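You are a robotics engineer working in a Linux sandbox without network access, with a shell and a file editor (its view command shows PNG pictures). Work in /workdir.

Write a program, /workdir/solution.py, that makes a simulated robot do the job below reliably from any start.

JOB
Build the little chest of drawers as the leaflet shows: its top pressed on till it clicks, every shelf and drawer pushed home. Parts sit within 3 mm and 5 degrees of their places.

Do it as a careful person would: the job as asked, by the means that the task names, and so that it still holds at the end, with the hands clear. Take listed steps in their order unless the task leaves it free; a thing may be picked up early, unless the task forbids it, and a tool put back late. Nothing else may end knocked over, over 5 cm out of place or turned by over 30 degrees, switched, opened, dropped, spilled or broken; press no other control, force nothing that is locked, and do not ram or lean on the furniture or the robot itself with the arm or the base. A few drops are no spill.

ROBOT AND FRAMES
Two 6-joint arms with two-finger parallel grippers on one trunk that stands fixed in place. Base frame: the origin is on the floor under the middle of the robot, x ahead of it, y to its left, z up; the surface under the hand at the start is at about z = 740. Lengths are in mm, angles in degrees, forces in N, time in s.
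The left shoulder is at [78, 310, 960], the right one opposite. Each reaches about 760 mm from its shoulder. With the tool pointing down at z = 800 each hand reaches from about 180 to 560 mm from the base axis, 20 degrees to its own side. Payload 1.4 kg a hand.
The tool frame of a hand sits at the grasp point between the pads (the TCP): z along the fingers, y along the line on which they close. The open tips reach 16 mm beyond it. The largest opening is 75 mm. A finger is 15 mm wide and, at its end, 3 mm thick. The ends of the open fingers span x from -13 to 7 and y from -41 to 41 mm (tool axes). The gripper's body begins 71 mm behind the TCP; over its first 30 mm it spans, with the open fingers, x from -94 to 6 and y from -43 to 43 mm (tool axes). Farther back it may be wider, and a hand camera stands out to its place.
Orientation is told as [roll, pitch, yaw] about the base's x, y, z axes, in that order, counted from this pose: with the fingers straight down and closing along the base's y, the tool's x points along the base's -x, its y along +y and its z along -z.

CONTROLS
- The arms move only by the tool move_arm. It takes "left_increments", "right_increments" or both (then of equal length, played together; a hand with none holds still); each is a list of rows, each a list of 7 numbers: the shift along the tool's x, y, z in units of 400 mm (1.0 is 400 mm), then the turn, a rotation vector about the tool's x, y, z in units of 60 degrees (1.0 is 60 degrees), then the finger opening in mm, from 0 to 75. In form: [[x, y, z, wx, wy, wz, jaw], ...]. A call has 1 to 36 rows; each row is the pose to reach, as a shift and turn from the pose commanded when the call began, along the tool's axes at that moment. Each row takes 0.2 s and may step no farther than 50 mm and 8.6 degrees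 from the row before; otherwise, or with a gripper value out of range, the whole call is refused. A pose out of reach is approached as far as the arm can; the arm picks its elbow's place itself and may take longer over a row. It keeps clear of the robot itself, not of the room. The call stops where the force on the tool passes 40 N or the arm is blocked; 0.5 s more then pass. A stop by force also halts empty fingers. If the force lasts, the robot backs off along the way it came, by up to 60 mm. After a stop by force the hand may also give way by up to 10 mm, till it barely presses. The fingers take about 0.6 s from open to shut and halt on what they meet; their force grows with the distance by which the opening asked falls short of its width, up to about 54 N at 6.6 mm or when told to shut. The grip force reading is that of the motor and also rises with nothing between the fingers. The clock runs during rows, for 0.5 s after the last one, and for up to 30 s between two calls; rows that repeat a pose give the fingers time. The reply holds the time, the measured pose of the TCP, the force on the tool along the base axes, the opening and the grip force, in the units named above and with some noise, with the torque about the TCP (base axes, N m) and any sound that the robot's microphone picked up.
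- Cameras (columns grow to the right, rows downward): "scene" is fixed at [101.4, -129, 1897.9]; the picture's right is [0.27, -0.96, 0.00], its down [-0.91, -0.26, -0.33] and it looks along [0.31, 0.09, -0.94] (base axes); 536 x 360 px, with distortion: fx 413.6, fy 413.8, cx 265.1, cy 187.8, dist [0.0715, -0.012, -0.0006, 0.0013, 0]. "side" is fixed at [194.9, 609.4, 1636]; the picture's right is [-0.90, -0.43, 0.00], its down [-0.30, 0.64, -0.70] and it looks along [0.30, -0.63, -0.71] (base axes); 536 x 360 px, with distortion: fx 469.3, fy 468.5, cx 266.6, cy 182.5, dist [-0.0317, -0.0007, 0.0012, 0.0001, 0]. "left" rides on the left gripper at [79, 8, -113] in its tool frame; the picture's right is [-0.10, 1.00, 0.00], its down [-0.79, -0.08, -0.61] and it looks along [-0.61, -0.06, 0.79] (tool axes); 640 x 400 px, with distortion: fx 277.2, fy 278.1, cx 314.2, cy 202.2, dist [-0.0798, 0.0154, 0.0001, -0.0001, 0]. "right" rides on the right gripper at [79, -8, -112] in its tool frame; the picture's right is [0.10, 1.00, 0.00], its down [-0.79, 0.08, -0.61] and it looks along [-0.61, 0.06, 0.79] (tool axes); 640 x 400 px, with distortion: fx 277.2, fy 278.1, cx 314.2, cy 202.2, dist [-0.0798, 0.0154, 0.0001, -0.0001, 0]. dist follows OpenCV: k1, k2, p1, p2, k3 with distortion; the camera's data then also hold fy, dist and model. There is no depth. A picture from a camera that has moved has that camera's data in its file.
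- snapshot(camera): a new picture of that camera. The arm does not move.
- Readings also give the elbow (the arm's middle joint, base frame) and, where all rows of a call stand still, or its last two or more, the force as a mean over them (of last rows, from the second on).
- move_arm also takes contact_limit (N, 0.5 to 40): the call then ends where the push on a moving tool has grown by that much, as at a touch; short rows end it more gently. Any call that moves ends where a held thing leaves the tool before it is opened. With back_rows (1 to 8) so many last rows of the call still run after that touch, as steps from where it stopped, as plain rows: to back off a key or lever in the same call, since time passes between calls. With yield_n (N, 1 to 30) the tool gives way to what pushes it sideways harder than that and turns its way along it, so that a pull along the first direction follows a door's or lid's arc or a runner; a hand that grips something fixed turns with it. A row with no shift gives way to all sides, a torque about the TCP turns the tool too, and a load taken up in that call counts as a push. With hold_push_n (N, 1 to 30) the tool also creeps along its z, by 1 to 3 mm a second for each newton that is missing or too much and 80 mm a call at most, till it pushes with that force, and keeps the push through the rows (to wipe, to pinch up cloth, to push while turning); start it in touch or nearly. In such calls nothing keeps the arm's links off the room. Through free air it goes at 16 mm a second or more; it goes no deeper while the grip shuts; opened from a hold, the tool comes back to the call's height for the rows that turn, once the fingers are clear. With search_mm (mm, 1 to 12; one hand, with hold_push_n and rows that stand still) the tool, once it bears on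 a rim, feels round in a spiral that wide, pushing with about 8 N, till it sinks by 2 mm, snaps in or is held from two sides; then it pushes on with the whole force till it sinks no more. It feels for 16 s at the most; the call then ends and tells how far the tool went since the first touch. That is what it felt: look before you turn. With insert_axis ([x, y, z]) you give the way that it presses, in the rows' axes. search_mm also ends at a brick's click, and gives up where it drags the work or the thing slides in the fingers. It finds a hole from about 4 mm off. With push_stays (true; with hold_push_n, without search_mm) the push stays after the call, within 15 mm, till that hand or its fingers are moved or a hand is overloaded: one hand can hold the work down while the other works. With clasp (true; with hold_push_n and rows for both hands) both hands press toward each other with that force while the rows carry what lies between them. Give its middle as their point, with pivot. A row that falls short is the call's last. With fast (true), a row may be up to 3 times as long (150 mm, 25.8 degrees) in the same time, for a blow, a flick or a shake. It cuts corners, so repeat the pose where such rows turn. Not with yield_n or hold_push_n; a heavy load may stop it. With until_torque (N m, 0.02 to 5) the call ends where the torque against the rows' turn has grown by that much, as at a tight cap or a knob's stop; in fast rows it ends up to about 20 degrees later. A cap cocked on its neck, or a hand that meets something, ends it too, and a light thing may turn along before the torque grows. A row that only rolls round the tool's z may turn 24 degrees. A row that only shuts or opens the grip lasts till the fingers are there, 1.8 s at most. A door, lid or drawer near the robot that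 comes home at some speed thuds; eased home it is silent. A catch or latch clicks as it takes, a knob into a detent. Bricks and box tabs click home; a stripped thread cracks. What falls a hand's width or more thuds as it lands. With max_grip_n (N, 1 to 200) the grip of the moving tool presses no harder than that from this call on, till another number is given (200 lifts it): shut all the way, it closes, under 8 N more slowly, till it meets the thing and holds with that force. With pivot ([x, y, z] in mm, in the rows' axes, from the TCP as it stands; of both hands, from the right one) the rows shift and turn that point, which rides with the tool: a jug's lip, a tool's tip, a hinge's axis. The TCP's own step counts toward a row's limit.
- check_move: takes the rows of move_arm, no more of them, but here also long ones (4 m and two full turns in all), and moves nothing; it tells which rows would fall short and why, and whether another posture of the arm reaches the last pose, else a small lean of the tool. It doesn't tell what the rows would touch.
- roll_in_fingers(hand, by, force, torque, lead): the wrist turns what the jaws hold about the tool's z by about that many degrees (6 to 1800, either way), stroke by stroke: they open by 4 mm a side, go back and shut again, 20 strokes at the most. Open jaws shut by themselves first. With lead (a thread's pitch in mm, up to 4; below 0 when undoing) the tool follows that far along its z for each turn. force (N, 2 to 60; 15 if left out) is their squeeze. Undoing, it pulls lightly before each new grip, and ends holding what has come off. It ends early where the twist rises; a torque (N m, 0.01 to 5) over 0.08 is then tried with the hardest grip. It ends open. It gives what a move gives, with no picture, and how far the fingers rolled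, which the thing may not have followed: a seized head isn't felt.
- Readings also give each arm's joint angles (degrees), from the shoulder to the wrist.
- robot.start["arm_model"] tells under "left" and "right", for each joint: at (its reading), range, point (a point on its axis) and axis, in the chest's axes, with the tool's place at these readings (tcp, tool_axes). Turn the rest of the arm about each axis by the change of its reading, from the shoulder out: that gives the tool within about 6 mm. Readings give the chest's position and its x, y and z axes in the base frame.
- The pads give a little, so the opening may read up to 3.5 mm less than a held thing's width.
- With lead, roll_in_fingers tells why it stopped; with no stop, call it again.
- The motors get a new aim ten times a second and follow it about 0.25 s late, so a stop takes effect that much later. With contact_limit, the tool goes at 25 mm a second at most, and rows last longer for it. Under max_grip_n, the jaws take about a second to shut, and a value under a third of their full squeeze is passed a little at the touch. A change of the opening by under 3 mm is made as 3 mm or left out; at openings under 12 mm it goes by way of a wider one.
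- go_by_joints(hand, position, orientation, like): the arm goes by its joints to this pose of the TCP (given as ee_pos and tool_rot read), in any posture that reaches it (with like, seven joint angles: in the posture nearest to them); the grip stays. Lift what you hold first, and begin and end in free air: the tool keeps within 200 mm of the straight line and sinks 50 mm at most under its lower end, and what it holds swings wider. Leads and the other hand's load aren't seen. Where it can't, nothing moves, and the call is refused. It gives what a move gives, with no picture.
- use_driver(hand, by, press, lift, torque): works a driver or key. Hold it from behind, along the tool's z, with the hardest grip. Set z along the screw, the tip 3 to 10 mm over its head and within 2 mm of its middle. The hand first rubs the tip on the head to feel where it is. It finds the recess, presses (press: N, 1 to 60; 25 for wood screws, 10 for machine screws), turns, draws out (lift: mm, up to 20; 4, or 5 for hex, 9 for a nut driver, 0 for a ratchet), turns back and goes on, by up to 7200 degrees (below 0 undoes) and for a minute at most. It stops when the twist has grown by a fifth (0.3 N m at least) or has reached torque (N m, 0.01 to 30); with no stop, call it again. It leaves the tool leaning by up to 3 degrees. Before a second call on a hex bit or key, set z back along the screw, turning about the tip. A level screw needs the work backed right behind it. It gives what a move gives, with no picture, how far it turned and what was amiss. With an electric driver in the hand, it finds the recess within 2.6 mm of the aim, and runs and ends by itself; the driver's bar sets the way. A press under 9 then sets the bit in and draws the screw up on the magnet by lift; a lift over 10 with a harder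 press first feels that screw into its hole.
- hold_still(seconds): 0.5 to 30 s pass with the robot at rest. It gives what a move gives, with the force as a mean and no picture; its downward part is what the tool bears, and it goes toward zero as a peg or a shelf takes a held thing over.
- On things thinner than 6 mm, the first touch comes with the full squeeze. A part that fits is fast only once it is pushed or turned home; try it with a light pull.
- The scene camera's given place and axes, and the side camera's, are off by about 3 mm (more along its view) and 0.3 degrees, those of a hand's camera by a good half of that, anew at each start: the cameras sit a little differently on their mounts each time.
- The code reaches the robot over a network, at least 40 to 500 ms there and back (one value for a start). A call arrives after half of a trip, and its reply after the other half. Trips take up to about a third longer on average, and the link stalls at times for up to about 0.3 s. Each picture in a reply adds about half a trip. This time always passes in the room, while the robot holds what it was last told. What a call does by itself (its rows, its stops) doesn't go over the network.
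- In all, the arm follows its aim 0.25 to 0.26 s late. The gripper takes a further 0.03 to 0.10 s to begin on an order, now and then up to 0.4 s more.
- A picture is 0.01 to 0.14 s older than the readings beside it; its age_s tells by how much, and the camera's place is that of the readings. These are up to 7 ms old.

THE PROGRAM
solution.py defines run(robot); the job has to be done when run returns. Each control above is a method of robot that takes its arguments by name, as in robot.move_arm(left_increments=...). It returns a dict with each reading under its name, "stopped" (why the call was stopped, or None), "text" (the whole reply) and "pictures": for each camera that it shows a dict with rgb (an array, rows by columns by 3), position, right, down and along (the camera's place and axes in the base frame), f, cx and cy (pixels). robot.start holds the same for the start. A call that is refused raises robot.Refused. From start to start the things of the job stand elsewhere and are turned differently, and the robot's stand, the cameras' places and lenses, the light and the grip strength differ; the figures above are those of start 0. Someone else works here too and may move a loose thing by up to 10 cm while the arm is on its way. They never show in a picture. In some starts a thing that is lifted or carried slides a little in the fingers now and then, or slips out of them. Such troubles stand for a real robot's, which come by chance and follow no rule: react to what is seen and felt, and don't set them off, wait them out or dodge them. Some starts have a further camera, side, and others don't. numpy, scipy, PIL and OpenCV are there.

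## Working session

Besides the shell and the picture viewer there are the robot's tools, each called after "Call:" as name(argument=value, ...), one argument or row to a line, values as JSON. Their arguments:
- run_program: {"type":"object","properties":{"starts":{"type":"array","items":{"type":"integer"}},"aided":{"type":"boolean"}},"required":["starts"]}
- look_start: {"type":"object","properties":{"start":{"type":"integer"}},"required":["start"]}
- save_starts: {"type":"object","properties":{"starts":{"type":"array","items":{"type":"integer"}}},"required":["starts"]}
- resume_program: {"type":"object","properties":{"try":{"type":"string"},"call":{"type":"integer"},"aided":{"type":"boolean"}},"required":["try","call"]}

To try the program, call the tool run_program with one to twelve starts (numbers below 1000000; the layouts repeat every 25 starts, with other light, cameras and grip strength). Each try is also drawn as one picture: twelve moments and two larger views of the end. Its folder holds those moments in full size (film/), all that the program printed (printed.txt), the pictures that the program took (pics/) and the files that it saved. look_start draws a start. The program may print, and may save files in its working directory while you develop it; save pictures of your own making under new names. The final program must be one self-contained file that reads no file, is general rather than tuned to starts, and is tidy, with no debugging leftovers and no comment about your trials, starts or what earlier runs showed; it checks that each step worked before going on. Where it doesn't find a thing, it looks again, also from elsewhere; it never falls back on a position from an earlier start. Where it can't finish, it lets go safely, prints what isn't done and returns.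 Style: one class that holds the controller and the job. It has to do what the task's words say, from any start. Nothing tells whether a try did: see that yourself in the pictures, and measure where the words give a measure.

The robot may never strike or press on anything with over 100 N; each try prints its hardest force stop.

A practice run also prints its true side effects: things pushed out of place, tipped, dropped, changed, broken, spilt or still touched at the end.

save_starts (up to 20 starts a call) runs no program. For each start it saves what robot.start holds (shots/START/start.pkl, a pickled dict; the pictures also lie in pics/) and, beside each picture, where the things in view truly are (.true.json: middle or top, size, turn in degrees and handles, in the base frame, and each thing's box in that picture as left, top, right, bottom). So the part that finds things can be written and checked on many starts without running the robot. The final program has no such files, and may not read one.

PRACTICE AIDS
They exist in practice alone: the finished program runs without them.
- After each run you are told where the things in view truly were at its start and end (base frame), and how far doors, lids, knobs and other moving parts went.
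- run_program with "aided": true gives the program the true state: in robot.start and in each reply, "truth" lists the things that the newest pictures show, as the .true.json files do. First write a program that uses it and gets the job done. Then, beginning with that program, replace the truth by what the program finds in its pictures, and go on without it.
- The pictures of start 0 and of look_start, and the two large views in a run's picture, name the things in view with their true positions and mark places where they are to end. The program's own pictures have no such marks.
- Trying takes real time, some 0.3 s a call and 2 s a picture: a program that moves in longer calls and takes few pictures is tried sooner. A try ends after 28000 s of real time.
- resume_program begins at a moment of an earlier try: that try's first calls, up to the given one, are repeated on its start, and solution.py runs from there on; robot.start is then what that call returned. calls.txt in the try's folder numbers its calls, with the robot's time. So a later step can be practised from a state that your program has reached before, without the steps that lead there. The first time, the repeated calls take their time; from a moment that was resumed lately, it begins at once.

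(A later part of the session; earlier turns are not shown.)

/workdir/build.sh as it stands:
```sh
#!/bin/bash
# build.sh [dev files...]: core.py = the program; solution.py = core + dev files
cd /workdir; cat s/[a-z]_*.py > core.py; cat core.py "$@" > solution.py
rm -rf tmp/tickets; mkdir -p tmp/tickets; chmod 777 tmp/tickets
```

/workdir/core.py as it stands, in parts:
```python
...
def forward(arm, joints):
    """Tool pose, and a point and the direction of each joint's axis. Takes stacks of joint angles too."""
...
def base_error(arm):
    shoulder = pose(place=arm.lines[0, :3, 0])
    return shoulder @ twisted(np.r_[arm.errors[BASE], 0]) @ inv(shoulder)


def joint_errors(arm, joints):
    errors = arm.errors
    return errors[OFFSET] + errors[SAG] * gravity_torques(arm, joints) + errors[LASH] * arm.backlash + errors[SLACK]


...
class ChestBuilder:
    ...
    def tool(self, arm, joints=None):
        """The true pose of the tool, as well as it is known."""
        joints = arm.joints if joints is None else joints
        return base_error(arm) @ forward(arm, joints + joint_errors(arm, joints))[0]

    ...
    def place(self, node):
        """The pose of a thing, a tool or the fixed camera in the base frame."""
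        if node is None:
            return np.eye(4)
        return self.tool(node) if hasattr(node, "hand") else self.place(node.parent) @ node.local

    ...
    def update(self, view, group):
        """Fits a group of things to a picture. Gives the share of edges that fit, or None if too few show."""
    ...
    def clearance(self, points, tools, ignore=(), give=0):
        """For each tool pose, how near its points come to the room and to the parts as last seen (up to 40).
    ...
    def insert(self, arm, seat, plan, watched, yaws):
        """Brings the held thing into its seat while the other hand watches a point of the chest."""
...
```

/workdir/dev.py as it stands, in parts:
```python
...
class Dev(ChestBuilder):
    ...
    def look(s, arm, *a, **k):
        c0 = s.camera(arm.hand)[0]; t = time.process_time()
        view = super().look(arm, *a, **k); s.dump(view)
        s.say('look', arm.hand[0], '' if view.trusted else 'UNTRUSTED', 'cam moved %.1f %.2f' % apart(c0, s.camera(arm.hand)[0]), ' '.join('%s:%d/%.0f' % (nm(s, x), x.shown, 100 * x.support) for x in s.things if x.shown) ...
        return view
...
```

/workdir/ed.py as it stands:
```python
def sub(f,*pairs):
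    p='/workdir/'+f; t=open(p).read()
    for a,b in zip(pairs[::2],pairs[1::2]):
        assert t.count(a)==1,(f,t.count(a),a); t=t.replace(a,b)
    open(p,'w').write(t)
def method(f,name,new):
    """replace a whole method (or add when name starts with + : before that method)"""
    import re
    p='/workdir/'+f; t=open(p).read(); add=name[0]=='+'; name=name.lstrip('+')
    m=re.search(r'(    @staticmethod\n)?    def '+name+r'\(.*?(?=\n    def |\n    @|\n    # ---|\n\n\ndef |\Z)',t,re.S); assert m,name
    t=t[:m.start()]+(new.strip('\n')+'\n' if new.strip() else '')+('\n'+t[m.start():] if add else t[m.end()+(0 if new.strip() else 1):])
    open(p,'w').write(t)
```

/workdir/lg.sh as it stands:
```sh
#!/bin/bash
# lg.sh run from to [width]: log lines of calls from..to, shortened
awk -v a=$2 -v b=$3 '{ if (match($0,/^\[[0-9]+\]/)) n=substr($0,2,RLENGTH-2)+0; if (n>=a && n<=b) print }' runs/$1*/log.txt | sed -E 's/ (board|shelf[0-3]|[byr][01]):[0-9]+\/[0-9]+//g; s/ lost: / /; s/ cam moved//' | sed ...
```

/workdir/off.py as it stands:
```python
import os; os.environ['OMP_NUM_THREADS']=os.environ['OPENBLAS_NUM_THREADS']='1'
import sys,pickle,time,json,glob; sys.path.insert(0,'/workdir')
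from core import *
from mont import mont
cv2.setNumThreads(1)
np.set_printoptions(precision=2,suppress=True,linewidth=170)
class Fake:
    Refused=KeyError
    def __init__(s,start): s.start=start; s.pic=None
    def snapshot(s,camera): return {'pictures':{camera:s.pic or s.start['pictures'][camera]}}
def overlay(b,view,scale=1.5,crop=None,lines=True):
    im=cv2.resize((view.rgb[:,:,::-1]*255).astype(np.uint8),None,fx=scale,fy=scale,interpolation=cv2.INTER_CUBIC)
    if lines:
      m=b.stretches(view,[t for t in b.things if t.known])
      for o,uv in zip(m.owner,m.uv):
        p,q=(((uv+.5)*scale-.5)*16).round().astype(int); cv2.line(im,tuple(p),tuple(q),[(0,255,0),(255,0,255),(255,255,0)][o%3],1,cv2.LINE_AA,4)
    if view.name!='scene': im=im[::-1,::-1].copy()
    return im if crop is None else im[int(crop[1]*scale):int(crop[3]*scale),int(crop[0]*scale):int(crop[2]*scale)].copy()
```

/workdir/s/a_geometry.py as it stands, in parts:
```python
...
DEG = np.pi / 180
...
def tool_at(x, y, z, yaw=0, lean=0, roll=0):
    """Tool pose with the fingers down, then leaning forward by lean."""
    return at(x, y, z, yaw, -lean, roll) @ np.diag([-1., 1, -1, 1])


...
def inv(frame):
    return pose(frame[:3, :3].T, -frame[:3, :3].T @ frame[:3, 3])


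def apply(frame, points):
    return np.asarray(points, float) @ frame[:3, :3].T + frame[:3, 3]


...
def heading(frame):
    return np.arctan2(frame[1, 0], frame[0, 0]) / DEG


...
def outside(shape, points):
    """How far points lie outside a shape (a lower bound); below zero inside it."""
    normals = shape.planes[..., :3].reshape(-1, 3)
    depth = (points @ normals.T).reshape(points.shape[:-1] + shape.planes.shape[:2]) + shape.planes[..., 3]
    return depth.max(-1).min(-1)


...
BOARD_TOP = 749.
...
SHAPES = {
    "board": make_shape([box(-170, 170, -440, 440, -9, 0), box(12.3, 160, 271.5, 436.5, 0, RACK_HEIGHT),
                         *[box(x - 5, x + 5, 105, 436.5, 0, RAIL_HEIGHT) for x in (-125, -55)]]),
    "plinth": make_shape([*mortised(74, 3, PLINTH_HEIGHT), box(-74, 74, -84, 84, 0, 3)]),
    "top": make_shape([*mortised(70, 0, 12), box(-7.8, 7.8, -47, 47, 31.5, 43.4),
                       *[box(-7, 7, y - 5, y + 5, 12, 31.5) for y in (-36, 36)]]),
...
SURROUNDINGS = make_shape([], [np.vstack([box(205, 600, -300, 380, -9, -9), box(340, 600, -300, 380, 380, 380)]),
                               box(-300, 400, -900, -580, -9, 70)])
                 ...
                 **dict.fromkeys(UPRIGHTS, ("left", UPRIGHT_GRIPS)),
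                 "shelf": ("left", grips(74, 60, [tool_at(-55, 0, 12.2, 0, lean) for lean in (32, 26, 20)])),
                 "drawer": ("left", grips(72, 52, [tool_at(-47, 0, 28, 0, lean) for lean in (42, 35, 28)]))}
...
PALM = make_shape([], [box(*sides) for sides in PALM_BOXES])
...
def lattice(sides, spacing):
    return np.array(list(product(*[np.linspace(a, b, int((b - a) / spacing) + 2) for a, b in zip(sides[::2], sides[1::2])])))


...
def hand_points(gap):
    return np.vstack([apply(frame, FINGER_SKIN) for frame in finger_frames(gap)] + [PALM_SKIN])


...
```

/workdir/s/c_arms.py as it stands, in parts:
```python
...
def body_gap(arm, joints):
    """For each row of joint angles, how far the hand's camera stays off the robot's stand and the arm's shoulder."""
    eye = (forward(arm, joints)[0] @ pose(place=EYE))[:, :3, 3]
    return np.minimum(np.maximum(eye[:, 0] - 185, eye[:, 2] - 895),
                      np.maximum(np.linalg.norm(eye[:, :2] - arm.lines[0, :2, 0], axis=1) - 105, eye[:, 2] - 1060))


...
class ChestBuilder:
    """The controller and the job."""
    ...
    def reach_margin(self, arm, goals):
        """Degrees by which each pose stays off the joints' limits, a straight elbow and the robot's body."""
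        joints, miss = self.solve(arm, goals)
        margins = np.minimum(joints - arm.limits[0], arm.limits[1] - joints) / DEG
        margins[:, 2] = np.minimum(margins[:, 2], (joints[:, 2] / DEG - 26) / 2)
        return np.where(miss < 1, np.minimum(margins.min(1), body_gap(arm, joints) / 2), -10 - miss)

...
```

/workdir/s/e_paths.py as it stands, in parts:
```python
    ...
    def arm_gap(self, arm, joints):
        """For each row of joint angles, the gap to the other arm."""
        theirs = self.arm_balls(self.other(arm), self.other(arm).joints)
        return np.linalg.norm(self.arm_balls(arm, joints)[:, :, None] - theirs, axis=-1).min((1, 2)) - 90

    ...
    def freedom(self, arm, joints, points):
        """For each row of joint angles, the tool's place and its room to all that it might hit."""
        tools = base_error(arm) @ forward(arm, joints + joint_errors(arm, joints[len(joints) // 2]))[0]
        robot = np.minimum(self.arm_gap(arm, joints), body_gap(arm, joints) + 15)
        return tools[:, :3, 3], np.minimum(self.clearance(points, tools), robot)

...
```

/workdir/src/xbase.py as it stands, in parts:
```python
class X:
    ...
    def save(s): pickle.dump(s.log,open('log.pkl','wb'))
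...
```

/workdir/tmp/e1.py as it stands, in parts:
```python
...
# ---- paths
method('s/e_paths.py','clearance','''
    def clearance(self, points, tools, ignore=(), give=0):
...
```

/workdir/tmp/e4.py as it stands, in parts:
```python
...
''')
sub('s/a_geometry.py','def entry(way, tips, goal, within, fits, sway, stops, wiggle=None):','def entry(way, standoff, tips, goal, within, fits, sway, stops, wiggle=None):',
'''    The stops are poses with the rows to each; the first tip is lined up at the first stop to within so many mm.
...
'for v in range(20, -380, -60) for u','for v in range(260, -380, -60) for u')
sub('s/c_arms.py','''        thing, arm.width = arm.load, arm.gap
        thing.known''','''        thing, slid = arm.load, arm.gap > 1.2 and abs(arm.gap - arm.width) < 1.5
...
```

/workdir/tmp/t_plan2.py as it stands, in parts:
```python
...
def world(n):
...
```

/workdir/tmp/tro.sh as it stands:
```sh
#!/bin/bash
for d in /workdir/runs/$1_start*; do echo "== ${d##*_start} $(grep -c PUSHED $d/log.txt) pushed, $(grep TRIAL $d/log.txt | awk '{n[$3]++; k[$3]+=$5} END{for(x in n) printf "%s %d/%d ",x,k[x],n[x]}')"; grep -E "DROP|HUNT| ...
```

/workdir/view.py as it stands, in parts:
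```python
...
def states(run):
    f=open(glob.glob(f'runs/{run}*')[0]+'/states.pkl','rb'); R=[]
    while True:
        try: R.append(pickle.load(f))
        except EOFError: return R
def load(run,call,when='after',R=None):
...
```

Call:
run_program(
  starts=[2003,2004,2005,2006,2007,2010],
  aided=true,
)

```text
start 2003: the program ran to its end; ended at 1699 s after 794 calls; force stops 1, the hardest at 40 N; side effects: none; picture: runs/026_start2003/film.png
truly, at the start (base frame, mm): chest side middle [556.0, 278.0, 833.0], turned -90.0 degrees; chest divider middle [550.0, 234.0, 833.0], turned -90.0 degrees; chest side middle [556.0, 190.0, 833.0], turned -90.0 degrees; chest back panel middle [550.0, 317.0, 820.0], turned 0.0 degrees; chest shelf middle [375.0, 300.0, 761.0], turned -90.0 degrees; chest shelf middle [375.0, 214.0, 761.0], turned -90.0 degrees; chest shelf middle [375.0, 128.0, 761.0], turned -90.0 degrees; chest shelf middle [375.0, 42.0, 761.0], turned -90.0 degrees; blue screw drawer middle [383.0, -430.0, 768.0], turned -90.0 degrees; blue screw drawer middle [590.0, -281.0, 768.0], turned 108.0 degrees; yellow screw drawer middle [349.0, -501.0, 768.0], turned 91.0 degrees; yellow screw drawer middle [514.0, -478.0, 768.0], turned 174.0 degrees; red screw drawer middle [343.0, -217.0, 768.0], turned 179.0 degrees; red screw drawer middle [629.0, -458.0, 768.0], turned -87.0 degrees; chest top middle [545.0, 77.0, 771.0], turned 0.0 degrees; hinge box middle [360.0, -735.0, 748.0], turned -6.0 degrees
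truly, at the end (base frame, mm): chest side middle [592.0, -75.0, 835.0], turned -140.0 degrees; chest divider middle [538.0, -113.0, 835.0], turned -140.0 degrees; chest side middle [491.0, -160.0, 835.0], turned -140.0 degrees; chest back panel middle [578.0, -161.0, 838.0], turned -140.0 degrees; chest shelf middle [564.0, -93.0, 861.0], turned -140.0 degrees; chest shelf middle [513.0, -135.0, 861.0], turned -139.0 degrees; chest shelf middle [563.0, -93.0, 815.0], turned -140.0 degrees; chest shelf middle [513.0, -135.0, 815.0], turned -140.0 degrees; blue screw drawer middle [509.0, -129.0, 792.0], turned -140.0 degrees; blue screw drawer middle [560.0, -87.0, 792.0], turned -140.0 degrees; yellow screw drawer middle [559.0, -87.0, 837.0], turned -140.0 degrees; yellow screw drawer middle [509.0, -129.0, 837.0], turned -140.0 degrees; red screw drawer middle [560.0, -87.0, 883.0], turned -140.0 degrees; red screw drawer middle [509.0, -129.0, 883.0], turned -140.0 degrees; chest top middle [538.0, -113.0, 926.0], turned 40.0 degrees; hinge box middle [360.0, -735.0, 748.0], turned -6.0 degrees

start 2004: the program ran to its end; ended at 2061 s after 858 calls; force stops 0; side effects: none; picture: runs/026_start2004/film.png
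truly, at the start (base frame, mm): chest side middle [556.0, 178.0, 833.0], turned -90.0 degrees; chest divider middle [550.0, 134.0, 833.0], turned -90.0 degrees; chest side middle [556.0, 90.0, 833.0], turned -90.0 degrees; chest back panel middle [550.0, 217.0, 820.0], turned 0.0 degrees; chest shelf middle [375.0, 200.0, 761.0], turned -90.0 degrees; chest shelf middle [375.0, 114.0, 761.0], turned -90.0 degrees; chest shelf middle [375.0, 28.0, 761.0], turned -90.0 degrees; chest shelf middle [375.0, -58.0, 761.0], turned -90.0 degrees; blue screw drawer middle [374.0, -317.0, 768.0], turned 43.0 degrees; blue screw drawer middle [542.0, -360.0, 768.0], turned -90.0 degrees; yellow screw drawer middle [336.0, -173.0, 768.0], turned 73.0 degrees; yellow screw drawer middle [582.0, -555.0, 768.0], turned -179.0 degrees; red screw drawer middle [543.0, -445.0, 768.0], turned -90.0 degrees; red screw drawer middle [383.0, -445.0, 768.0], turned -90.0 degrees; chest top middle [545.0, -23.0, 771.0], turned 0.0 degrees; chest parts board middle [465.0, -200.0, 755.0], turned -90.0 degrees
truly, at the end (base frame, mm): chest side middle [590.0, -102.0, 835.0], turned -140.0 degrees; chest divider middle [536.0, -140.0, 835.0], turned -140.0 degrees; chest side middle [490.0, -188.0, 835.0], turned -140.0 degrees; chest back panel middle [577.0, -188.0, 838.0], turned -140.0 degrees; chest shelf middle [561.0, -120.0, 861.0], turned -140.0 degrees; chest shelf middle [511.0, -163.0, 861.0], turned -140.0 degrees; chest shelf middle [561.0, -120.0, 815.0], turned -140.0 degrees; chest shelf middle [512.0, -163.0, 815.0], turned -140.0 degrees; blue screw drawer middle [508.0, -157.0, 792.0], turned -140.0 degrees; blue screw drawer middle [558.0, -114.0, 792.0], turned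 -139.0 degrees; yellow screw drawer middle [507.0, -157.0, 837.0], turned -140.0 degrees; yellow screw drawer middle [557.0, -114.0, 837.0], turned -139.0 degrees; red screw drawer middle [558.0, -115.0, 883.0], turned -140.0 degrees; red screw drawer middle [508.0, -157.0, 883.0], turned -140.0 degrees; chest top middle [536.0, -140.0, 926.0], turned 40.0 degrees

start 2005: the program ran to its end; ended at 1842 s after 805 calls; force stops 0; side effects: none; picture: runs/026_start2005/film.png
truly, at the start (base frame, mm): chest side middle [556.0, 278.0, 833.0], turned -90.0 degrees; chest divider middle [550.0, 234.0, 833.0], turned -90.0 degrees; chest side middle [556.0, 190.0, 833.0], turned -90.0 degrees; chest back panel middle [550.0, 317.0, 820.0], turned 0.0 degrees; chest shelf middle [375.0, 300.0, 761.0], turned -90.0 degrees; chest shelf middle [375.0, 214.0, 761.0], turned -90.0 degrees; chest shelf middle [375.0, 128.0, 761.0], turned -90.0 degrees; chest shelf middle [375.0, 42.0, 761.0], turned -90.0 degrees; blue screw drawer middle [343.0, -469.0, 768.0], turned -49.0 degrees; blue screw drawer middle [453.0, -264.0, 768.0], turned 86.0 degrees; yellow screw drawer middle [388.0, -147.0, 768.0], turned 149.0 degrees; yellow screw drawer middle [534.0, -492.0, 768.0], turned 152.0 degrees; red screw drawer middle [543.0, -345.0, 768.0], turned -90.0 degrees; red screw drawer middle [383.0, -345.0, 768.0], turned -90.0 degrees; chest top middle [545.0, 77.0, 771.0], turned 0.0 degrees; hinge box middle [360.0, -735.0, 748.0], turned -6.0 degrees
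truly, at the end (base frame, mm): chest side middle [588.0, -35.0, 835.0], turned -140.0 degrees; chest divider middle [533.0, -72.0, 835.0], turned -140.0 degrees; chest side middle [487.0, -119.0, 835.0], turned -140.0 degrees; chest back panel middle [574.0, -120.0, 838.0], turned -140.0 degrees; chest shelf middle [559.0, -52.0, 861.0], turned -140.0 degrees; chest shelf middle [509.0, -95.0, 861.0], turned -140.0 degrees; chest shelf middle [559.0, -52.0, 815.0], turned -140.0 degrees; chest shelf middle [509.0, -94.0, 815.0], turned -140.0 degrees; blue screw drawer middle [505.0, -89.0, 792.0], turned -140.0 degrees; blue screw drawer middle [555.0, -46.0, 792.0], turned -140.0 degrees; yellow screw drawer middle [555.0, -47.0, 837.0], turned -140.0 degrees; yellow screw drawer middle [505.0, -89.0, 837.0], turned -140.0 degrees; red screw drawer middle [556.0, -47.0, 883.0], turned -140.0 degrees; red screw drawer middle [505.0, -89.0, 883.0], turned -140.0 degrees; chest top middle [533.0, -72.0, 926.0], turned 40.0 degrees; hinge box middle [360.0, -735.0, 748.0], turned -6.0 degrees

start 2006: the program ran to its end; ended at 2053 s after 826 calls; force stops 0; side effects: none; picture: runs/026_start2006/film.png
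truly, at the start (base frame, mm): chest side middle [556.0, 278.0, 833.0], turned -90.0 degrees; chest divider middle [550.0, 234.0, 833.0], turned -90.0 degrees; chest side middle [556.0, 190.0, 833.0], turned -90.0 degrees; chest back panel middle [550.0, 317.0, 820.0], turned 0.0 degrees; chest shelf middle [375.0, 300.0, 761.0], turned -90.0 degrees; chest shelf middle [375.0, 214.0, 761.0], turned -90.0 degrees; chest shelf middle [375.0, 128.0, 761.0], turned -90.0 degrees; chest shelf middle [375.0, 42.0, 761.0], turned -90.0 degrees; blue screw drawer middle [373.0, -495.0, 768.0], turned -66.0 degrees; blue screw drawer middle [542.0, -260.0, 768.0], turned -90.0 degrees; yellow screw drawer middle [371.0, -150.0, 768.0], turned -80.0 degrees; yellow screw drawer middle [578.0, -454.0, 768.0], turned 125.0 degrees; red screw drawer middle [543.0, -345.0, 768.0], turned -90.0 degrees; red screw drawer middle [390.0, -302.0, 768.0], turned 50.0 degrees; chest top middle [545.0, 77.0, 771.0], turned 0.0 degrees; hinge box middle [360.0, -735.0, 748.0], turned -6.0 degrees
truly, at the end (base frame, mm): chest side middle [588.0, -48.0, 835.0], turned -139.0 degrees; chest divider middle [534.0, -86.0, 835.0], turned -139.0 degrees; chest side middle [488.0, -134.0, 835.0], turned -139.0 degrees; chest back panel middle [575.0, -134.0, 838.0], turned -139.0 degrees; chest shelf middle [560.0, -66.0, 861.0], turned -139.0 degrees; chest shelf middle [510.0, -109.0, 861.0], turned -139.0 degrees; chest shelf middle [560.0, -66.0, 815.0], turned -139.0 degrees; chest shelf middle [510.0, -109.0, 815.0], turned -139.0 degrees; blue screw drawer middle [506.0, -103.0, 792.0], turned -139.0 degrees; blue screw drawer middle [556.0, -60.0, 792.0], turned -139.0 degrees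; yellow screw drawer middle [556.0, -60.0, 837.0], turned -139.0 degrees; yellow screw drawer middle [506.0, -103.0, 837.0], turned -139.0 degrees; red screw drawer middle [556.0, -60.0, 883.0], turned -139.0 degrees; red screw drawer middle [506.0, -103.0, 883.0], turned -139.0 degrees; chest top middle [534.0, -86.0, 926.0], turned 41.0 degrees; hinge box middle [360.0, -735.0, 748.0], turned -6.0 degrees

start 2007: the program ran to its end; ended at 2265 s after 910 calls; force stops 0; side effects: none; picture: runs/026_start2007/film.png
truly, at the start (base frame, mm): chest side middle [506.0, 328.0, 833.0], turned -90.0 degrees; chest divider middle [500.0, 284.0, 833.0], turned -90.0 degrees; chest side middle [506.0, 240.0, 833.0], turned -90.0 degrees; chest back panel middle [500.0, 367.0, 820.0], turned 0.0 degrees; chest shelf middle [325.0, 350.0, 761.0], turned -90.0 degrees; chest shelf middle [325.0, 264.0, 761.0], turned -90.0 degrees; chest shelf middle [325.0, 178.0, 761.0], turned -90.0 degrees; chest shelf middle [325.0, 92.0, 761.0], turned -90.0 degrees; blue screw drawer middle [296.0, -428.0, 768.0], turned 61.0 degrees; blue screw drawer middle [493.0, -210.0, 768.0], turned -90.0 degrees; yellow screw drawer middle [298.0, -200.0, 768.0], turned 58.0 degrees; yellow screw drawer middle [496.0, -458.0, 768.0], turned -142.0 degrees; red screw drawer middle [494.0, -345.0, 768.0], turned -90.0 degrees; red screw drawer middle [333.0, -295.0, 768.0], turned -90.0 degrees; chest top middle [523.0, 114.0, 771.0], turned -178.0 degrees; hinge box middle [310.0, -685.0, 748.0], turned -6.0 degrees
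truly, at the end (base frame, mm): chest side middle [567.0, -32.0, 835.0], turned -142.0 degrees; chest divider middle [512.0, -68.0, 835.0], turned -142.0 degrees; chest side middle [464.0, -113.0, 835.0], turned -142.0 degrees; chest back panel middle [550.0, -117.0, 838.0], turned -142.0 degrees; chest shelf middle [538.0, -49.0, 861.0], turned -142.0 degrees; chest shelf middle [487.0, -89.0, 861.0], turned -142.0 degrees; chest shelf middle [538.0, -48.0, 815.0], turned -142.0 degrees; chest shelf middle [487.0, -89.0, 815.0], turned -142.0 degrees; blue screw drawer middle [534.0, -43.0, 792.0], turned -142.0 degrees; blue screw drawer middle [483.0, -83.0, 792.0], turned -142.0 degrees; yellow screw drawer middle [534.0, -43.0, 837.0], turned -142.0 degrees; yellow screw drawer middle [483.0, -83.0, 837.0], turned -142.0 degrees; red screw drawer middle [534.0, -43.0, 883.0], turned -142.0 degrees; red screw drawer middle [483.0, -83.0, 883.0], turned -142.0 degrees; chest top middle [512.0, -68.0, 926.0], turned -142.0 degrees; hinge box middle [310.0, -685.0, 748.0], turned -6.0 degrees

start 2010: the program ran to its end; ended at 1921 s after 849 calls; force stops 0; side effects: none; picture: runs/026_start2010/film.png
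truly, at the start (base frame, mm): chest side middle [506.0, 328.0, 833.0], turned -90.0 degrees; chest divider middle [500.0, 284.0, 833.0], turned -90.0 degrees; chest side middle [506.0, 240.0, 833.0], turned -90.0 degrees; chest back panel middle [500.0, 367.0, 820.0], turned 0.0 degrees; chest shelf middle [325.0, 350.0, 761.0], turned -90.0 degrees; chest shelf middle [325.0, 264.0, 761.0], turned -90.0 degrees; chest shelf middle [325.0, 178.0, 761.0], turned -90.0 degrees; chest shelf middle [325.0, 92.0, 761.0], turned -90.0 degrees; blue screw drawer middle [344.0, -460.0, 768.0], turned 33.0 degrees; blue screw drawer middle [492.0, -210.0, 768.0], turned -90.0 degrees; yellow screw drawer middle [319.0, -163.0, 768.0], turned 17.0 degrees; yellow screw drawer middle [564.0, -418.0, 768.0], turned -41.0 degrees; red screw drawer middle [493.0, -295.0, 768.0], turned -90.0 degrees; red screw drawer middle [323.0, -295.0, 768.0], turned -102.0 degrees; chest top middle [495.0, 127.0, 771.0], turned 0.0 degrees; chest plinth middle [480.0, -60.0, 761.0], turned -90.0 degrees
truly, at the end (base frame, mm): chest side middle [567.0, -31.0, 835.0], turned -142.0 degrees; chest divider middle [511.0, -67.0, 835.0], turned -142.0 degrees; chest side middle [462.0, -112.0, 835.0], turned -143.0 degrees; chest back panel middle [549.0, -116.0, 838.0], turned -142.0 degrees; chest shelf middle [538.0, -48.0, 861.0], turned -142.0 degrees; chest shelf middle [486.0, -88.0, 861.0], turned -143.0 degrees; chest shelf middle [538.0, -48.0, 815.0], turned -142.0 degrees; chest shelf middle [485.0, -88.0, 815.0], turned -142.0 degrees; blue screw drawer middle [534.0, -42.0, 792.0], turned -142.0 degrees; blue screw drawer middle [481.0, -82.0, 792.0], turned -142.0 degrees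; yellow screw drawer middle [533.0, -42.0, 837.0], turned -142.0 degrees; yellow screw drawer middle [482.0, -82.0, 837.0], turned -142.0 degrees; red screw drawer middle [482.0, -82.0, 883.0], turned -142.0 degrees; red screw drawer middle [534.0, -42.0, 883.0], turned -142.0 degrees; chest top middle [511.0, -67.0, 926.0], turned 38.0 degrees; hinge box middle [310.0, -685.0, 748.0], turned -6.0 degrees
```

```bash
cd /workdir; ls runs/026_start2003 | grep -v ck_ | tr '\n' ' '; cat tmp/rel.py | head -30; tmp/tro.sh 026 12 120
```

```text
calls.txt film film.png log.txt moves.pkl pics printed.txt solution.py states.pkl # rel.py RUN from to name : truth of things whose name contains NAME, in the true plinth's frame
import sys; sys.path.insert(0,'/workdir')
from view import *
R=states(sys.argv[1]); last=None; F=None
for s in R:
    if s['truth']:
        T=s['truth']; d=[x for x in T if 'plinth' in x['name']]; tag='p'
        if not d and s['call']>330: d=[x for x in T if 'divider' in x['name']]; tag='d'
        if d:
            d=d[0]; C=pickle.loads(s['after'])['plinth'].local
            y=d['yaw']+90; y=y if abs(wrap(y-heading(C)))<90 else y+180
            F=at(*d['centre'][:2],749,y); dz=d['centre'][2]
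        else: tag='-'
        if int(sys.argv[2])<=s['call']<=int(sys.argv[3]) and F is not None:
            row=[np.round(apply(inv(F),x['centre']),1).tolist()+[round(wrap(2*(x['yaw']+90-heading(F)))/2,1)] for x in T if sys.argv[4] in x['name'] and np.linalg.norm(apply(inv(F),x['centre'])[:2])<220]
            if (row,F.tolist())!=last: print(s['call'],s['cam'][0],tag,np.round(F[:2,3],1),'%.0f z%.0f'%(heading(F),dz),row)
            last=(row,F.tolist())
== 2003 10 pushed, Dr 2/2 B 1/1 S 4/4 T 1/1 Dy 2/2 U 3/5 Db 2/2 
[251] SLID? shelf0 4.5 0.3 1s
[382] wood shelf in the left arm was stopped
[458] SLID? b0 2.6 0.1 1s
[460] SLID? b0 2.0 0.9 1s
[468] SLID? b0 10.4 9.7 1s
[469] SLID? b0 13.4 3.7 1s
[524] SLID? b1 1.8 0.6 1s
[534] SLID? b1 3.0 0.5 1s
[718] SLID? r0 0.7 0.6 1s
[766] SLID? r1 9.7 9.1 1s
[767] SLID? r1 12.6 8.9 1s
== 2004 10 pushed, Dr 2/3 B 1/1 S 5/5 T 1/1 Dy 2/2 U 3/4 Db 2/2 
[740] SLID? r0 3.6 0.4 1s
[742] SLID? r0 11.7 6.8 1s
[746] SLID? r0 4.1 0.2 1s
== 2005 10 pushed, Dr 2/2 B 1/1 S 4/5 T 1/1 Dy 2/2 U 3/4 Db 2/2 
[359] SLID? shelf2 14.2 5.0 1s
[641] TEXT ['the left forearm leant on something, up to 5 N']
[642] TEXT ['the left forearm leant on something, up to 10 N']
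[643] TEXT ['the left forearm leant on something, up to 8 N']
== 2006 10 pushed, Dr 2/2 B 1/1 S 4/7 T 1/1 Dy 2/2 U 3/3 Db 2/2 
[241] SLID? shelf0 6.6 0.3 1s
== 2007 10 pushed, Dr 2/2 B 1/1 S 4/4 T 1/1 Dy 2/2 U 3/3 Db 2/2 
[206] TEXT ['heard: thud', 'stopped in row 6 (right hand): the held thing left the tool; the commanded pose is now the m
[206] top on the top slipped
[214] HUNT top 2 [353.9, 173.9, 790.3] -86.39 up [-0.1, 0.5, 10.0] 4s
[285] SLID? shelf0 11.7 1.2 1s
[707] yellow drawer in the drawer slipped
[718] HUNT y1 4 [320.7, 126.2, 776.8] -42.59 up [-0.5, 0.1, 10.0] 5s
[728] yellow drawer in the drawer slipped
[739] HUNT y1 4 [407.1, 112.3, 771.9] -61.53 up [0.1, -2.1, 9.8] 6s
== 2010 10 pushed, Dr 2/2 B 1/1 S 4/4 T 1/1 Dy 2/2 U 3/3 Db 2/2 
[499] SLID? b0 8.2 8.4 1s
[500] SLID? b0 8.6 8.4 1s
[664] yellow drawer in the drawer is not where it was
[759] SLID? r0 2.8 0.2 1s
```

```bash
cd /workdir && ./lg.sh 026_start2003 368 392 190 | grep -v "support\|  offset"; echo; ./lg.sh 026_start2005 632 648 190
```

```text
[368]   touch -16.5 [-15.5, 0.6, 5.4] seen -32.4
[369] look r  0.0 0.01 plint:9/95 top:117/57 right:47/51 divid:9/79 left:2/52 0.1s
[369]   touch -16.6 [-15.7, 0.3, 5.4] seen -16.5
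[370]   touch 2.8 [2.8, 0.9, 2.6] seen -16.5
[371] look r  0.1 0.02 plint:7/96 top:117/56 right:48/53 divid:9/74 left:2/52 0.1s
[371]   touch 1.9 [2.0, 1.3, 2.6] seen 2.8
[372]   touch 4.6 [4.6, -0.3, -0.7] seen 2.8
[373] look r  0.1 0.02 plint:6/94 top:115/57 right:48/49 divid:9/67 left:2/53 0.1s
[373]   touch 3.7 [3.7, -0.3, -0.7] seen 4.6
[375] look l  1.6 0.04 plint:52/56 top:34/46 right:36/62 divid:45/40 left:85/50 back:5/4 0.2s
[376] look r  0.1 0.01 plint:11/93 top:116/58 right:48/49 divid:18/64 left:10/64 0.1s
[376] PUSHED shelf2 14 [2.1, 0.0, 0.5] chest moved 1.7 0.6
[376] CHECKPOINT s11 real 630 wait 561 cpu 61
[376] STEP slide a wood shelf in
[376] grip l shelf3 w 60 1 [-55.0, 0.0, 12.2] [0.4, 0.0, -0.9] at [381.5, 306.7, 758.1] -0.93 up [0.0, 0.0, 1.0]
[376] route r 2 [170.0, -460.0, 1010.0] 0.2s
[377] route l 2 [326.5, 307.5, 830.2] 0.2s
[379] look l  0.7 0.22 plint:19/70 top:49/65 divid:49/47 left:38/52 back:8/96 0.1s
[380] settle l 1 err [-0.4, 0.5, -0.1] [0.3, 0.0, 0.1]
[381] look l  0.7 0.12 plint:18/70 top:29/47 divid:46/48 left:39/55 back:5/80 0.1s
[382] STOPPED left stopped in row 7 (left hand): the force on the tool passed its limit at 40 N (the readings are from after the stop); the commanded pose is now the measured one
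[382] TEXT ['stopped in row 7 (left hand): the force on the tool passed its limit at 40 N (the readings are from after the stop); the commanded pose is now the measured one']
[382] TROUBLE slide a wood shelf in the left arm was stopped
[385] grip l shelf3 w 60 1 [-55.0, 0.0, 12.2] [0.3, 0.0, -0.9] at [381.5, 306.6, 758.1] -0.80 up [0.0, 0.0, 1.0]
[385] route l 2 [326.5, 307.3, 830.2] 0.1s
[387] look l  0.6 0.16 plint:19/73 top:22/74 divid:46/35 left:40/53 0.1s
[388] settle l 1 err [-0.2, 0.6, -1.0] [0.0, 0.2, 0.0]
[389] look l  0.6 0.04 plint:18/67 divid:34/39 left:42/50 back:2/98 0.1s
[390] settle l 1 err [-0.2, 0.3, -0.4] [0.1, -0.0, 0.0]
[391] jaw l 0 58.70 50.80
[392] route l 2 [440.1, 81.2, 878.7] 0.2s

[632] settle l 1 err [-1.8, 0.8, 0.3] [0.3, 0.1, -0.2]
[633] look l  1.3 0.04 plint:37/59 top:50/58 right:76/67 divid:6/76 0.1s
[635] settle l 2 err [0.7, 0.8, -1.4] [0.2, -0.1, 0.0]
[636] jaw l 0 3.40 58.70
[637] SETDOWN l y1 [-90.0, 165.0, 9.0] -35.17 [-0.0, 0.0, 1.0]
[637] route l 3 [420.3, 37.0, 817.7] 0.9s
[639] look l  1.4 0.34 plint:25/88 top:5/2 right:63/55 divid:66/68 left:33/87 0.7s
[641] TEXT ['the left forearm leant on something, up to 5 N']
[641] settle l 2 err [4.6, -2.8, 4.4] [-1.1, -1.1, 0.4]
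[642] TEXT ['the left forearm leant on something, up to 10 N']
[643] TEXT ['the left forearm leant on something, up to 8 N']
[644] jaw l 30 30.40 0.00
[646] look l  0.4 0.13 plint:21/90 top:22/67 right:57/34 divid:69/62 left:36/75 0.2s
[646] grip l y1 w 52 1 [-47.0, 0.0, 28.0] [0.7, 0.0, -0.7] at [380.7, 63.1, 758.2] -35.45 up [0.0, -0.0, 1.0]
[646] route l 2 [342.3, 90.7, 845.6] 0.2s
[648] look l  1.2 0.14 plint:10/85 top:5/51 right:26/83 divid:30/62 left:34/64 back:4/73 0.3s
```

```bash
cd /workdir && cat tmp/mv.py; python - <<'E'
import sys; sys.path.insert(0,'/workdir')
from view import *
def moves(run):
    f=open(f'runs/{run}/moves.pkl','rb'); R=[]
    while True:
        try: R.append(pickle.load(f))
        except EOFError: return R
b,v,s=load('026_start2003',381); M={m['call']:m for m in moves('026_start2003')}
for c in (380,382,383): 
    if c in M: m=M[c]; print(c,m['q']/DEG,m['f'],m['t'],b.tool(b.left,m['q'])[:3,3])
print(b.place(b.shelves[3])[:3,3], b.board.local[:3,3], b.plinth.local[:3,3])
b,v,s=load('026_start2005',639); M={m['call']:m for m in moves('026_start2005')}
for c in (638,641,642,643):
    if c in M:
        m=M[c]; T,p,a=forward(b.left,m['q']); print(c,m['q']/DEG,m['f'],T[:3,3],T[:3,2],'elbow',p[2],'wrist',p[3],p[4])
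print(b.plinth.local[:3,3],heading(b.plinth.local),b.board.local[:3,3])
E
python view.py 026_start2003 2 1.2 379 381 >/dev/null
```

```text
import pickle, numpy as np, sys
def moves(run):
    f=open('/workdir/runs/%s/moves.pkl'%run,'rb'); out=[]
    while True:
        try: out.append(pickle.load(f))
        except EOFError: return out
if __name__=='__main__':
    last={}
    np.set_printoptions(suppress=True, linewidth=200)
    for m in moves(sys.argv[1]):
        q=np.degrees(m['q']); h=m['hand']
        if int(sys.argv[2])<=m['call']<=int(sys.argv[3]): print(m['call'],h[0],'step',np.round(q-last.get(h,q),1),'cmd-q',np.round(np.degrees(m['cmd'])-q,2),m['f'])
        last[h]=q
380 [  0.64   2.77 149.46   2.97  91.29   0.4 ] [-3.1, 1.4, 0.3] [-0.02, -0.03, -0.03] [326.04 308.18 802.22]
382 [  0.68  10.95 151.46  -7.21  91.15   0.53] [0.0, 0.5, 0.5] [-0.26, -0.13, -0.06] [327.47 307.54 771.15]
383 [  0.43  -3.63 146.11  11.92  90.8    0.2 ] [0.3, -0.8, -3.0] [0.02, -0.08, 0.06] [329.33 307.81 833.98]
[381.5  306.65 758.11] [466.36 -94.59 749.4 ] [ 535.67 -104.23  749.17]
638 [ 45.89  51.63  69.    67.66 129.85 105.62] [-2.9, 2.5, 1.2] [424.3  30.5 822.6] [ 0.38  0.53 -0.76] elbow [ 217.95  137.   1123.89] wrist [ 386.02  -36.36 1050.67] [405.77 -56.75 971.74]
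641 [ 46.3   53.67  69.54  64.97 130.22 106.38] [-0.2, 1.4, 1.4] [425.4  26.4 804.8] [ 0.39  0.52 -0.76] elbow [ 220.72  131.76 1116.43] wrist [ 385.1   -40.23 1032.4 ] [404.81 -60.86 953.52]
642 [ 46.38  53.65  70.06  63.88 130.24 105.83] [2.0, 1.5, 5.2] [425.8  25.  802.6] [ 0.4   0.52 -0.76] elbow [ 220.45  131.57 1116.5 ] wrist [ 384.08  -40.11 1030.4 ] [404.32 -61.37 951.82]
643 [ 46.33  53.49  70.04  64.11 130.23 105.91] [-2.1, 4.6, 1.7] [425.8  25.5 804. ] [ 0.4   0.52 -0.76] elbow [ 220.27  132.02 1117.11] wrist [ 384.22  -39.73 1031.79] [404.44 -60.92 953.18]
[530.9  -66.97 749.12] -49.90211242354917 [464.23 -97.12 749.04]
```

View /workdir/tmp/a.png

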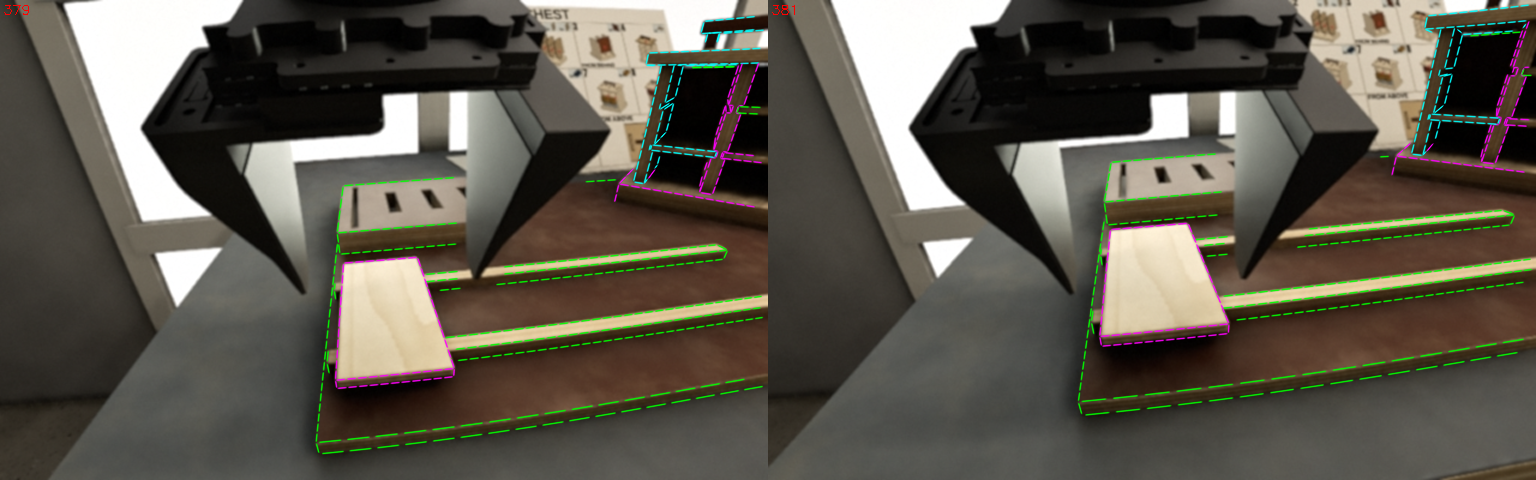

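```bash
cd /workdir && python - <<'E'
import sys; sys.path.insert(0,'/workdir'); sys.path.insert(0,'/workdir/tmp')
from view import *
from mv import moves
b,v,s=load('026_start2005',639); M={m['call']:m for m in moves('026_start2005')}
q=M[642]['q']; a=b.left; T=b.tool(a,q); _,p,ax=forward(a,q+joint_errors(a,q)); p=apply(base_error(a),p)
for i in (3,4,5): print(i,'in tool',apply(inv(T),p[i]),ax[i]@T[:3,:3],'in top',apply(inv(b.place(b.top)),p[i]),outside(b.top.shape,apply(inv(b.place(b.top)),p[i:i+1])))
print(b.clearance(hand_points(4),T[None],[b.board]))
P=apply(inv(T)@b.place(b.top),lattice((-70,70,-84,84,0,12),3)); print(P[np.argsort(np.linalg.norm(P-apply(inv(T),p[4]),axis=1))[:2]], P[np.argsort(outside(PALM,P))[:2]])
E
cp runs/026_start2005/pics/$(ls runs/026_start2005/pics | grep scene.png | head -2 | tail -1) tmp/b.png; python - <<'E'
from PIL import Image
import glob
a=Image.open('/workdir/start0/pics/000_side.png'); a.resize((1340,900),Image.LANCZOS).save('/workdir/tmp/a.png')
E
```

```text
3 in tool [ -88.93  -11.26 -223.93] [-0.75 -0.19  0.64] in top [-120.74  -90.28  124.71] [112.71]
4 in tool [ -34.41  -38.4  -166.25] [ 0.25 -0.97  0.01] in top [-91.04 -87.22  46.32] [34.32]
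5 in tool [ -43.98   -0.01 -130.96] [-0.01 -0.01 -1.  ] in top [-134.92  -67.02   24.47] [64.92]
[9.62]
[[ -10.29  -58.53 -140.87]
 [ -12.45  -59.24 -139.  ]] [[  -2.52  -58.16 -131.73]
 [  -4.07  -58.23 -133.56]]
```

View /workdir/runs/026_start2005/film.png

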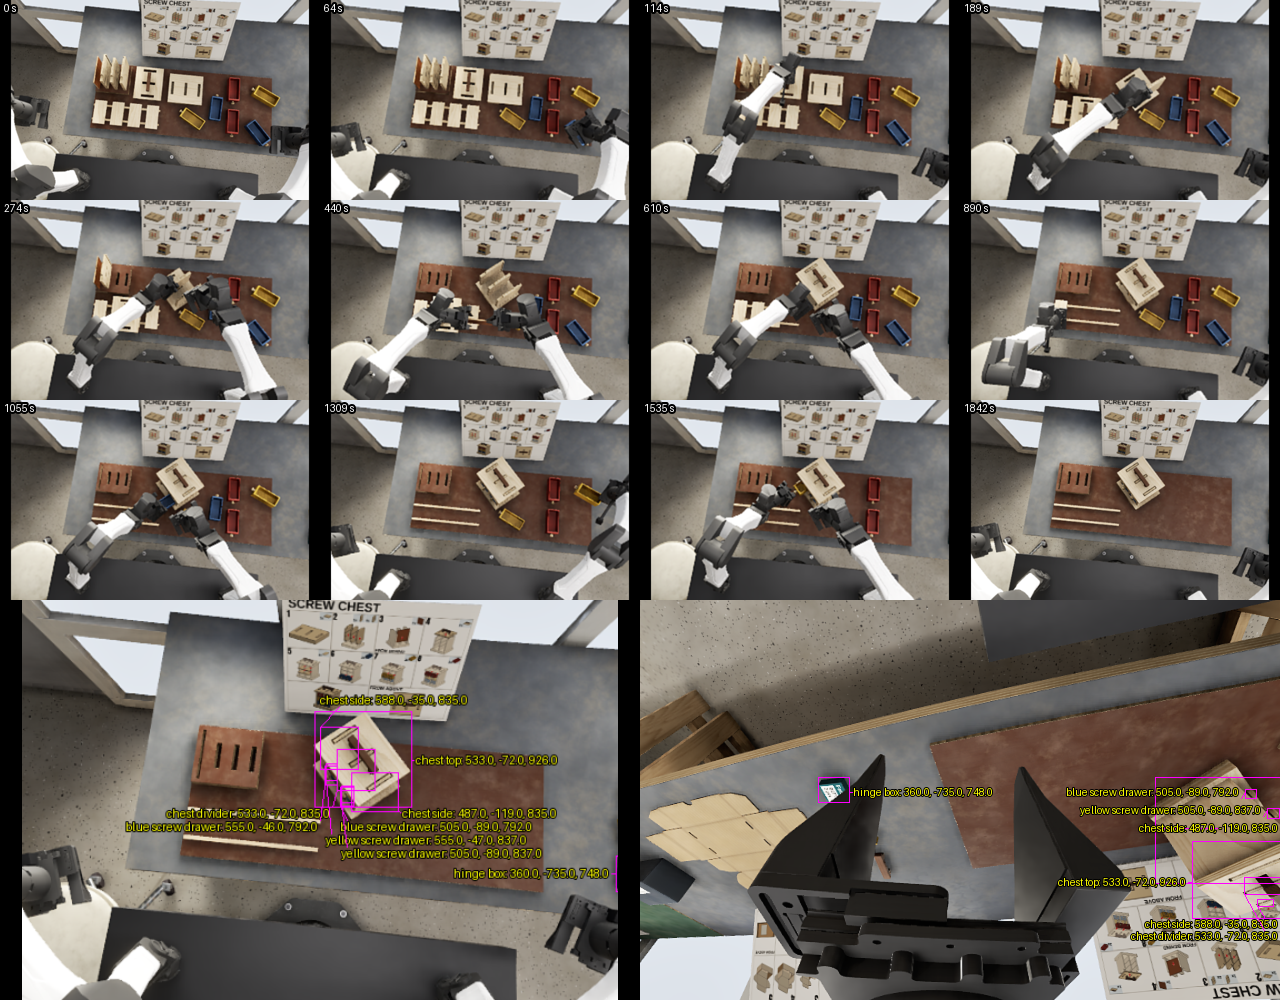

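```bash
cd /workdir && python - <<'E'
from ed import *
method('s/e_paths.py','clearance','''
    def room(self, world, ignore=(), give=0, most=40):
        """For each row of points, how near it comes to the room and to the parts as last seen.

        The table and the board count as so many mm farther off as give says.
        """
        nearest = np.minimum(world[..., 2] - (BOARD_TOP - 9) + give, most)
        skipped = [*ignore, self.left.load, self.right.load]
        solids = [(thing.shape, self.place(thing), give * (thing is self.board))
                  for thing in self.things if not any(thing is other for other in skipped)]
        for shape, frame, extra in solids + [(SURROUNDINGS, self.board.local, 0)] * self.board.known:
            local = apply(inv(frame), world)
            close = ((local > shape.low - most) & (local < shape.high + most)).all(-1)
            nearest[close] = np.minimum(nearest[close], outside(shape, local[close]) + extra)
        return nearest.min(1)

    def clearance(self, points, tools, ignore=(), give=0):
        """For each tool pose, the room around these points of the tool."""
        if len(tools) > 60:
            return np.concatenate([self.clearance(points, half, ignore, give) for half in np.array_split(tools, 2)])
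        return self.room(np.einsum("nij,pj->npi", tools[:, :3, :3], points) + tools[:, None, :3, 3], ignore, give)

    def wrist_gap(self, arm, joints):
        """For each row of joint angles, the room around the wrist's motors."""
        return self.room(apply(base_error(arm), forward(arm, joints)[1][:, 3:5]), most=80) - 40
''')
sub('s/e_paths.py',"robot = np.minimum(self.arm_gap(arm, joints), body_gap(arm, joints) + 15)\n        return tools[:, :3, 3], np.minimum(self.clearance(points, tools), robot)",
"return tools[:, :3, 3], np.min([self.clearance(points, tools), self.wrist_gap(arm, joints),\n                                        self.arm_gap(arm, joints), body_gap(arm, joints) + 15], 0)")
sub('s/c_arms.py',"""straight elbow and the robot's body.\"\"\"""","""straight elbow, the robot's body and the parts.\"\"\"""",
"        return np.where(miss < 1, np.minimum(margins.min(1), body_gap(arm, joints) / 2), -10 - miss)",
"        gaps = np.minimum(body_gap(arm, joints), self.wrist_gap(arm, joints))\n        return np.where(miss < 1, np.minimum(margins.min(1), gaps / 2), -10 - miss)")
sub('s/a_geometry.py',"tool_at(-55, 0, 12.2, 0, lean)","tool_at(-55, 0, 13, 0, lean)")
E
./build.sh; python - <<'E'
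import sys; sys.path.insert(0,'/workdir')
from view import *
for d in sorted(glob.glob('runs/026_start*')):
    out=[]
    for s in states(os.path.basename(d)):
        b=ChestBuilder.__new__(ChestBuilder); b.__dict__.update(pickle.loads(s['after']))
        for t in b.things: t.shape=SHAPES[t.kind]
        for a in b.arms: out.append((round(b.wrist_gap(a,a.joints[None])[0]),s['call'],a.hand[0]))
    print(d[-4:],sorted(out)[:40:5])
E
```

```text
2003 [(34, 749, 'l'), (40, 9, 'l'), (40, 13, 'r'), (40, 19, 'l'), (40, 24, 'r'), (40, 30, 'l'), (40, 34, 'r'), (40, 45, 'l')]
2004 [(36, 605, 'l'), (40, 9, 'l'), (40, 13, 'r'), (40, 19, 'l'), (40, 24, 'r'), (40, 30, 'l'), (40, 34, 'r'), (40, 45, 'l')]
2005 [(23, 639, 'l'), (40, 9, 'l'), (40, 13, 'r'), (40, 19, 'l'), (40, 24, 'r'), (40, 30, 'l'), (40, 34, 'r'), (40, 45, 'l')]
2006 [(40, 5, 'l'), (40, 9, 'r'), (40, 15, 'l'), (40, 19, 'r'), (40, 26, 'l'), (40, 30, 'r'), (40, 37, 'l'), (40, 44, 'r')]
2007 [(40, 5, 'l'), (40, 9, 'r'), (40, 15, 'l'), (40, 19, 'r'), (40, 26, 'l'), (40, 30, 'r'), (40, 37, 'l'), (40, 44, 'r')]
2010 [(39, 668, 'l'), (40, 9, 'l'), (40, 13, 'r'), (40, 19, 'l'), (40, 24, 'r'), (40, 30, 'l'), (40, 34, 'r'), (40, 45, 'l')]
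```

```bash
cd /workdir && awk '/SLID/{getline n; print $0 " => " n}' runs/026_start20{03,04,10}/log.txt | sed -E 's/ (board|plint|top|right|divid|left|back):[0-9]+\/[0-9]+//g; s/cam moved//' | cut -c1-140 | head -20; python view.py 026_start2003 3 1.6 160,100,480,330 458 468 469 766 767 251 > /dev/null
```

```text
[251] SLID? shelf0 4.5 0.3 1s => [251] look l   0.6 0.10 shelf0:39/62 shelf1:12/94 y0:2/20 r0:1/74 r1:9/56 lost: 1.5s
[458] SLID? b0 2.6 0.1 1s => [458] look r   0.9 0.10 shelf0:8/66 shelf1:3/32 shelf2:5/62 shelf3:4/54 b0:62/55 b1:63/69 lost: 1.5s
[460] SLID? b0 2.0 0.9 1s => [460] look l   0.7 0.07 shelf0:19/59 shelf2:2/0 b0:67/52 y0:2/64 y1:19/57 r0:4/68 r1:35/60 lost: 1.2s
[468] SLID? b0 10.4 9.7 1s => [468] look l   1.0 0.13 shelf0:21/69 b0:45/40 y1:39/57 r1:45/56 lost: 1.2s
[469] SLID? b0 13.4 3.7 1s => [469] look r   0.7 0.13 shelf0:3/72 shelf1:3/46 shelf2:5/67 shelf3:4/53 b0:42/65 b1:61/79 lost: 1.0s
[524] SLID? b1 1.8 0.6 1s => [524] look l   1.3 0.05 shelf0:5/80 shelf1:20/50 shelf3:4/26 b0:2/49 b1:69/44 y1:29/50 r1:36/61 lost: 1.3s
[534] SLID? b1 3.0 0.5 1s => [534] look l   1.0 0.12 shelf0:1/18 shelf1:24/70 shelf3:4/9 b0:2/48 b1:60/45 y0:11/61 y1:36/60 r1:48/65 lost: 1
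[718] SLID? r0 0.7 0.6 1s => [718] look l   0.6 0.04 shelf1:13/81 shelf3:8/74 b0:11/76 b1:21/69 y1:6/50 r0:68/44 r1:47/72 lost: 1.2s
[766] SLID? r1 9.7 9.1 1s => [766] look l   0.8 0.06 shelf0:13/81 shelf1:8/85 shelf2:4/83 b0:16/62 b1:21/65 y0:10/77 r0:4/45 r1:59/73 lost: 
[767] SLID? r1 12.6 8.9 1s => [767] look r   0.6 0.12 shelf0:1/80 y0:2/68 r0:4/9 r1:37/55 lost: 1.0s
[740] SLID? r0 3.6 0.4 1s => [740] look r   0.7 0.34 shelf1:3/29 shelf2:8/44 b0:2/9 y0:12/48 r0:61/63 lost: 1.6s
[742] SLID? r0 11.7 6.8 1s => [742] look l   1.1 0.11 shelf1:13/77 shelf3:7/83 b0:14/72 b1:22/88 y1:8/35 r0:58/58 r1:1/32 lost: 1.1s
[746] SLID? r0 4.1 0.2 1s => [746] look l   0.8 0.19 shelf1:13/74 shelf3:7/79 b0:13/76 b1:24/90 y1:9/35 r0:67/62 lost: 1.1s
[499] SLID? b0 8.2 8.4 1s => [499] look l   0.7 0.20 shelf0:19/58 b0:58/65 b1:26/76 y1:64/76 r1:49/84 lost: 1.6s
[500] SLID? b0 8.6 8.4 1s => [500] look r   0.8 0.11 shelf0:6/57 shelf1:4/37 shelf2:3/57 shelf3:4/29 b0:41/54 lost: 1.1s
[759] SLID? r0 2.8 0.2 1s => [759] look r   0.3 0.06 shelf0:5/32 shelf1:3/85 shelf2:4/18 b0:2/10 b1:1/59 y0:1/64 r0:67/59 lost: 1.0s
```

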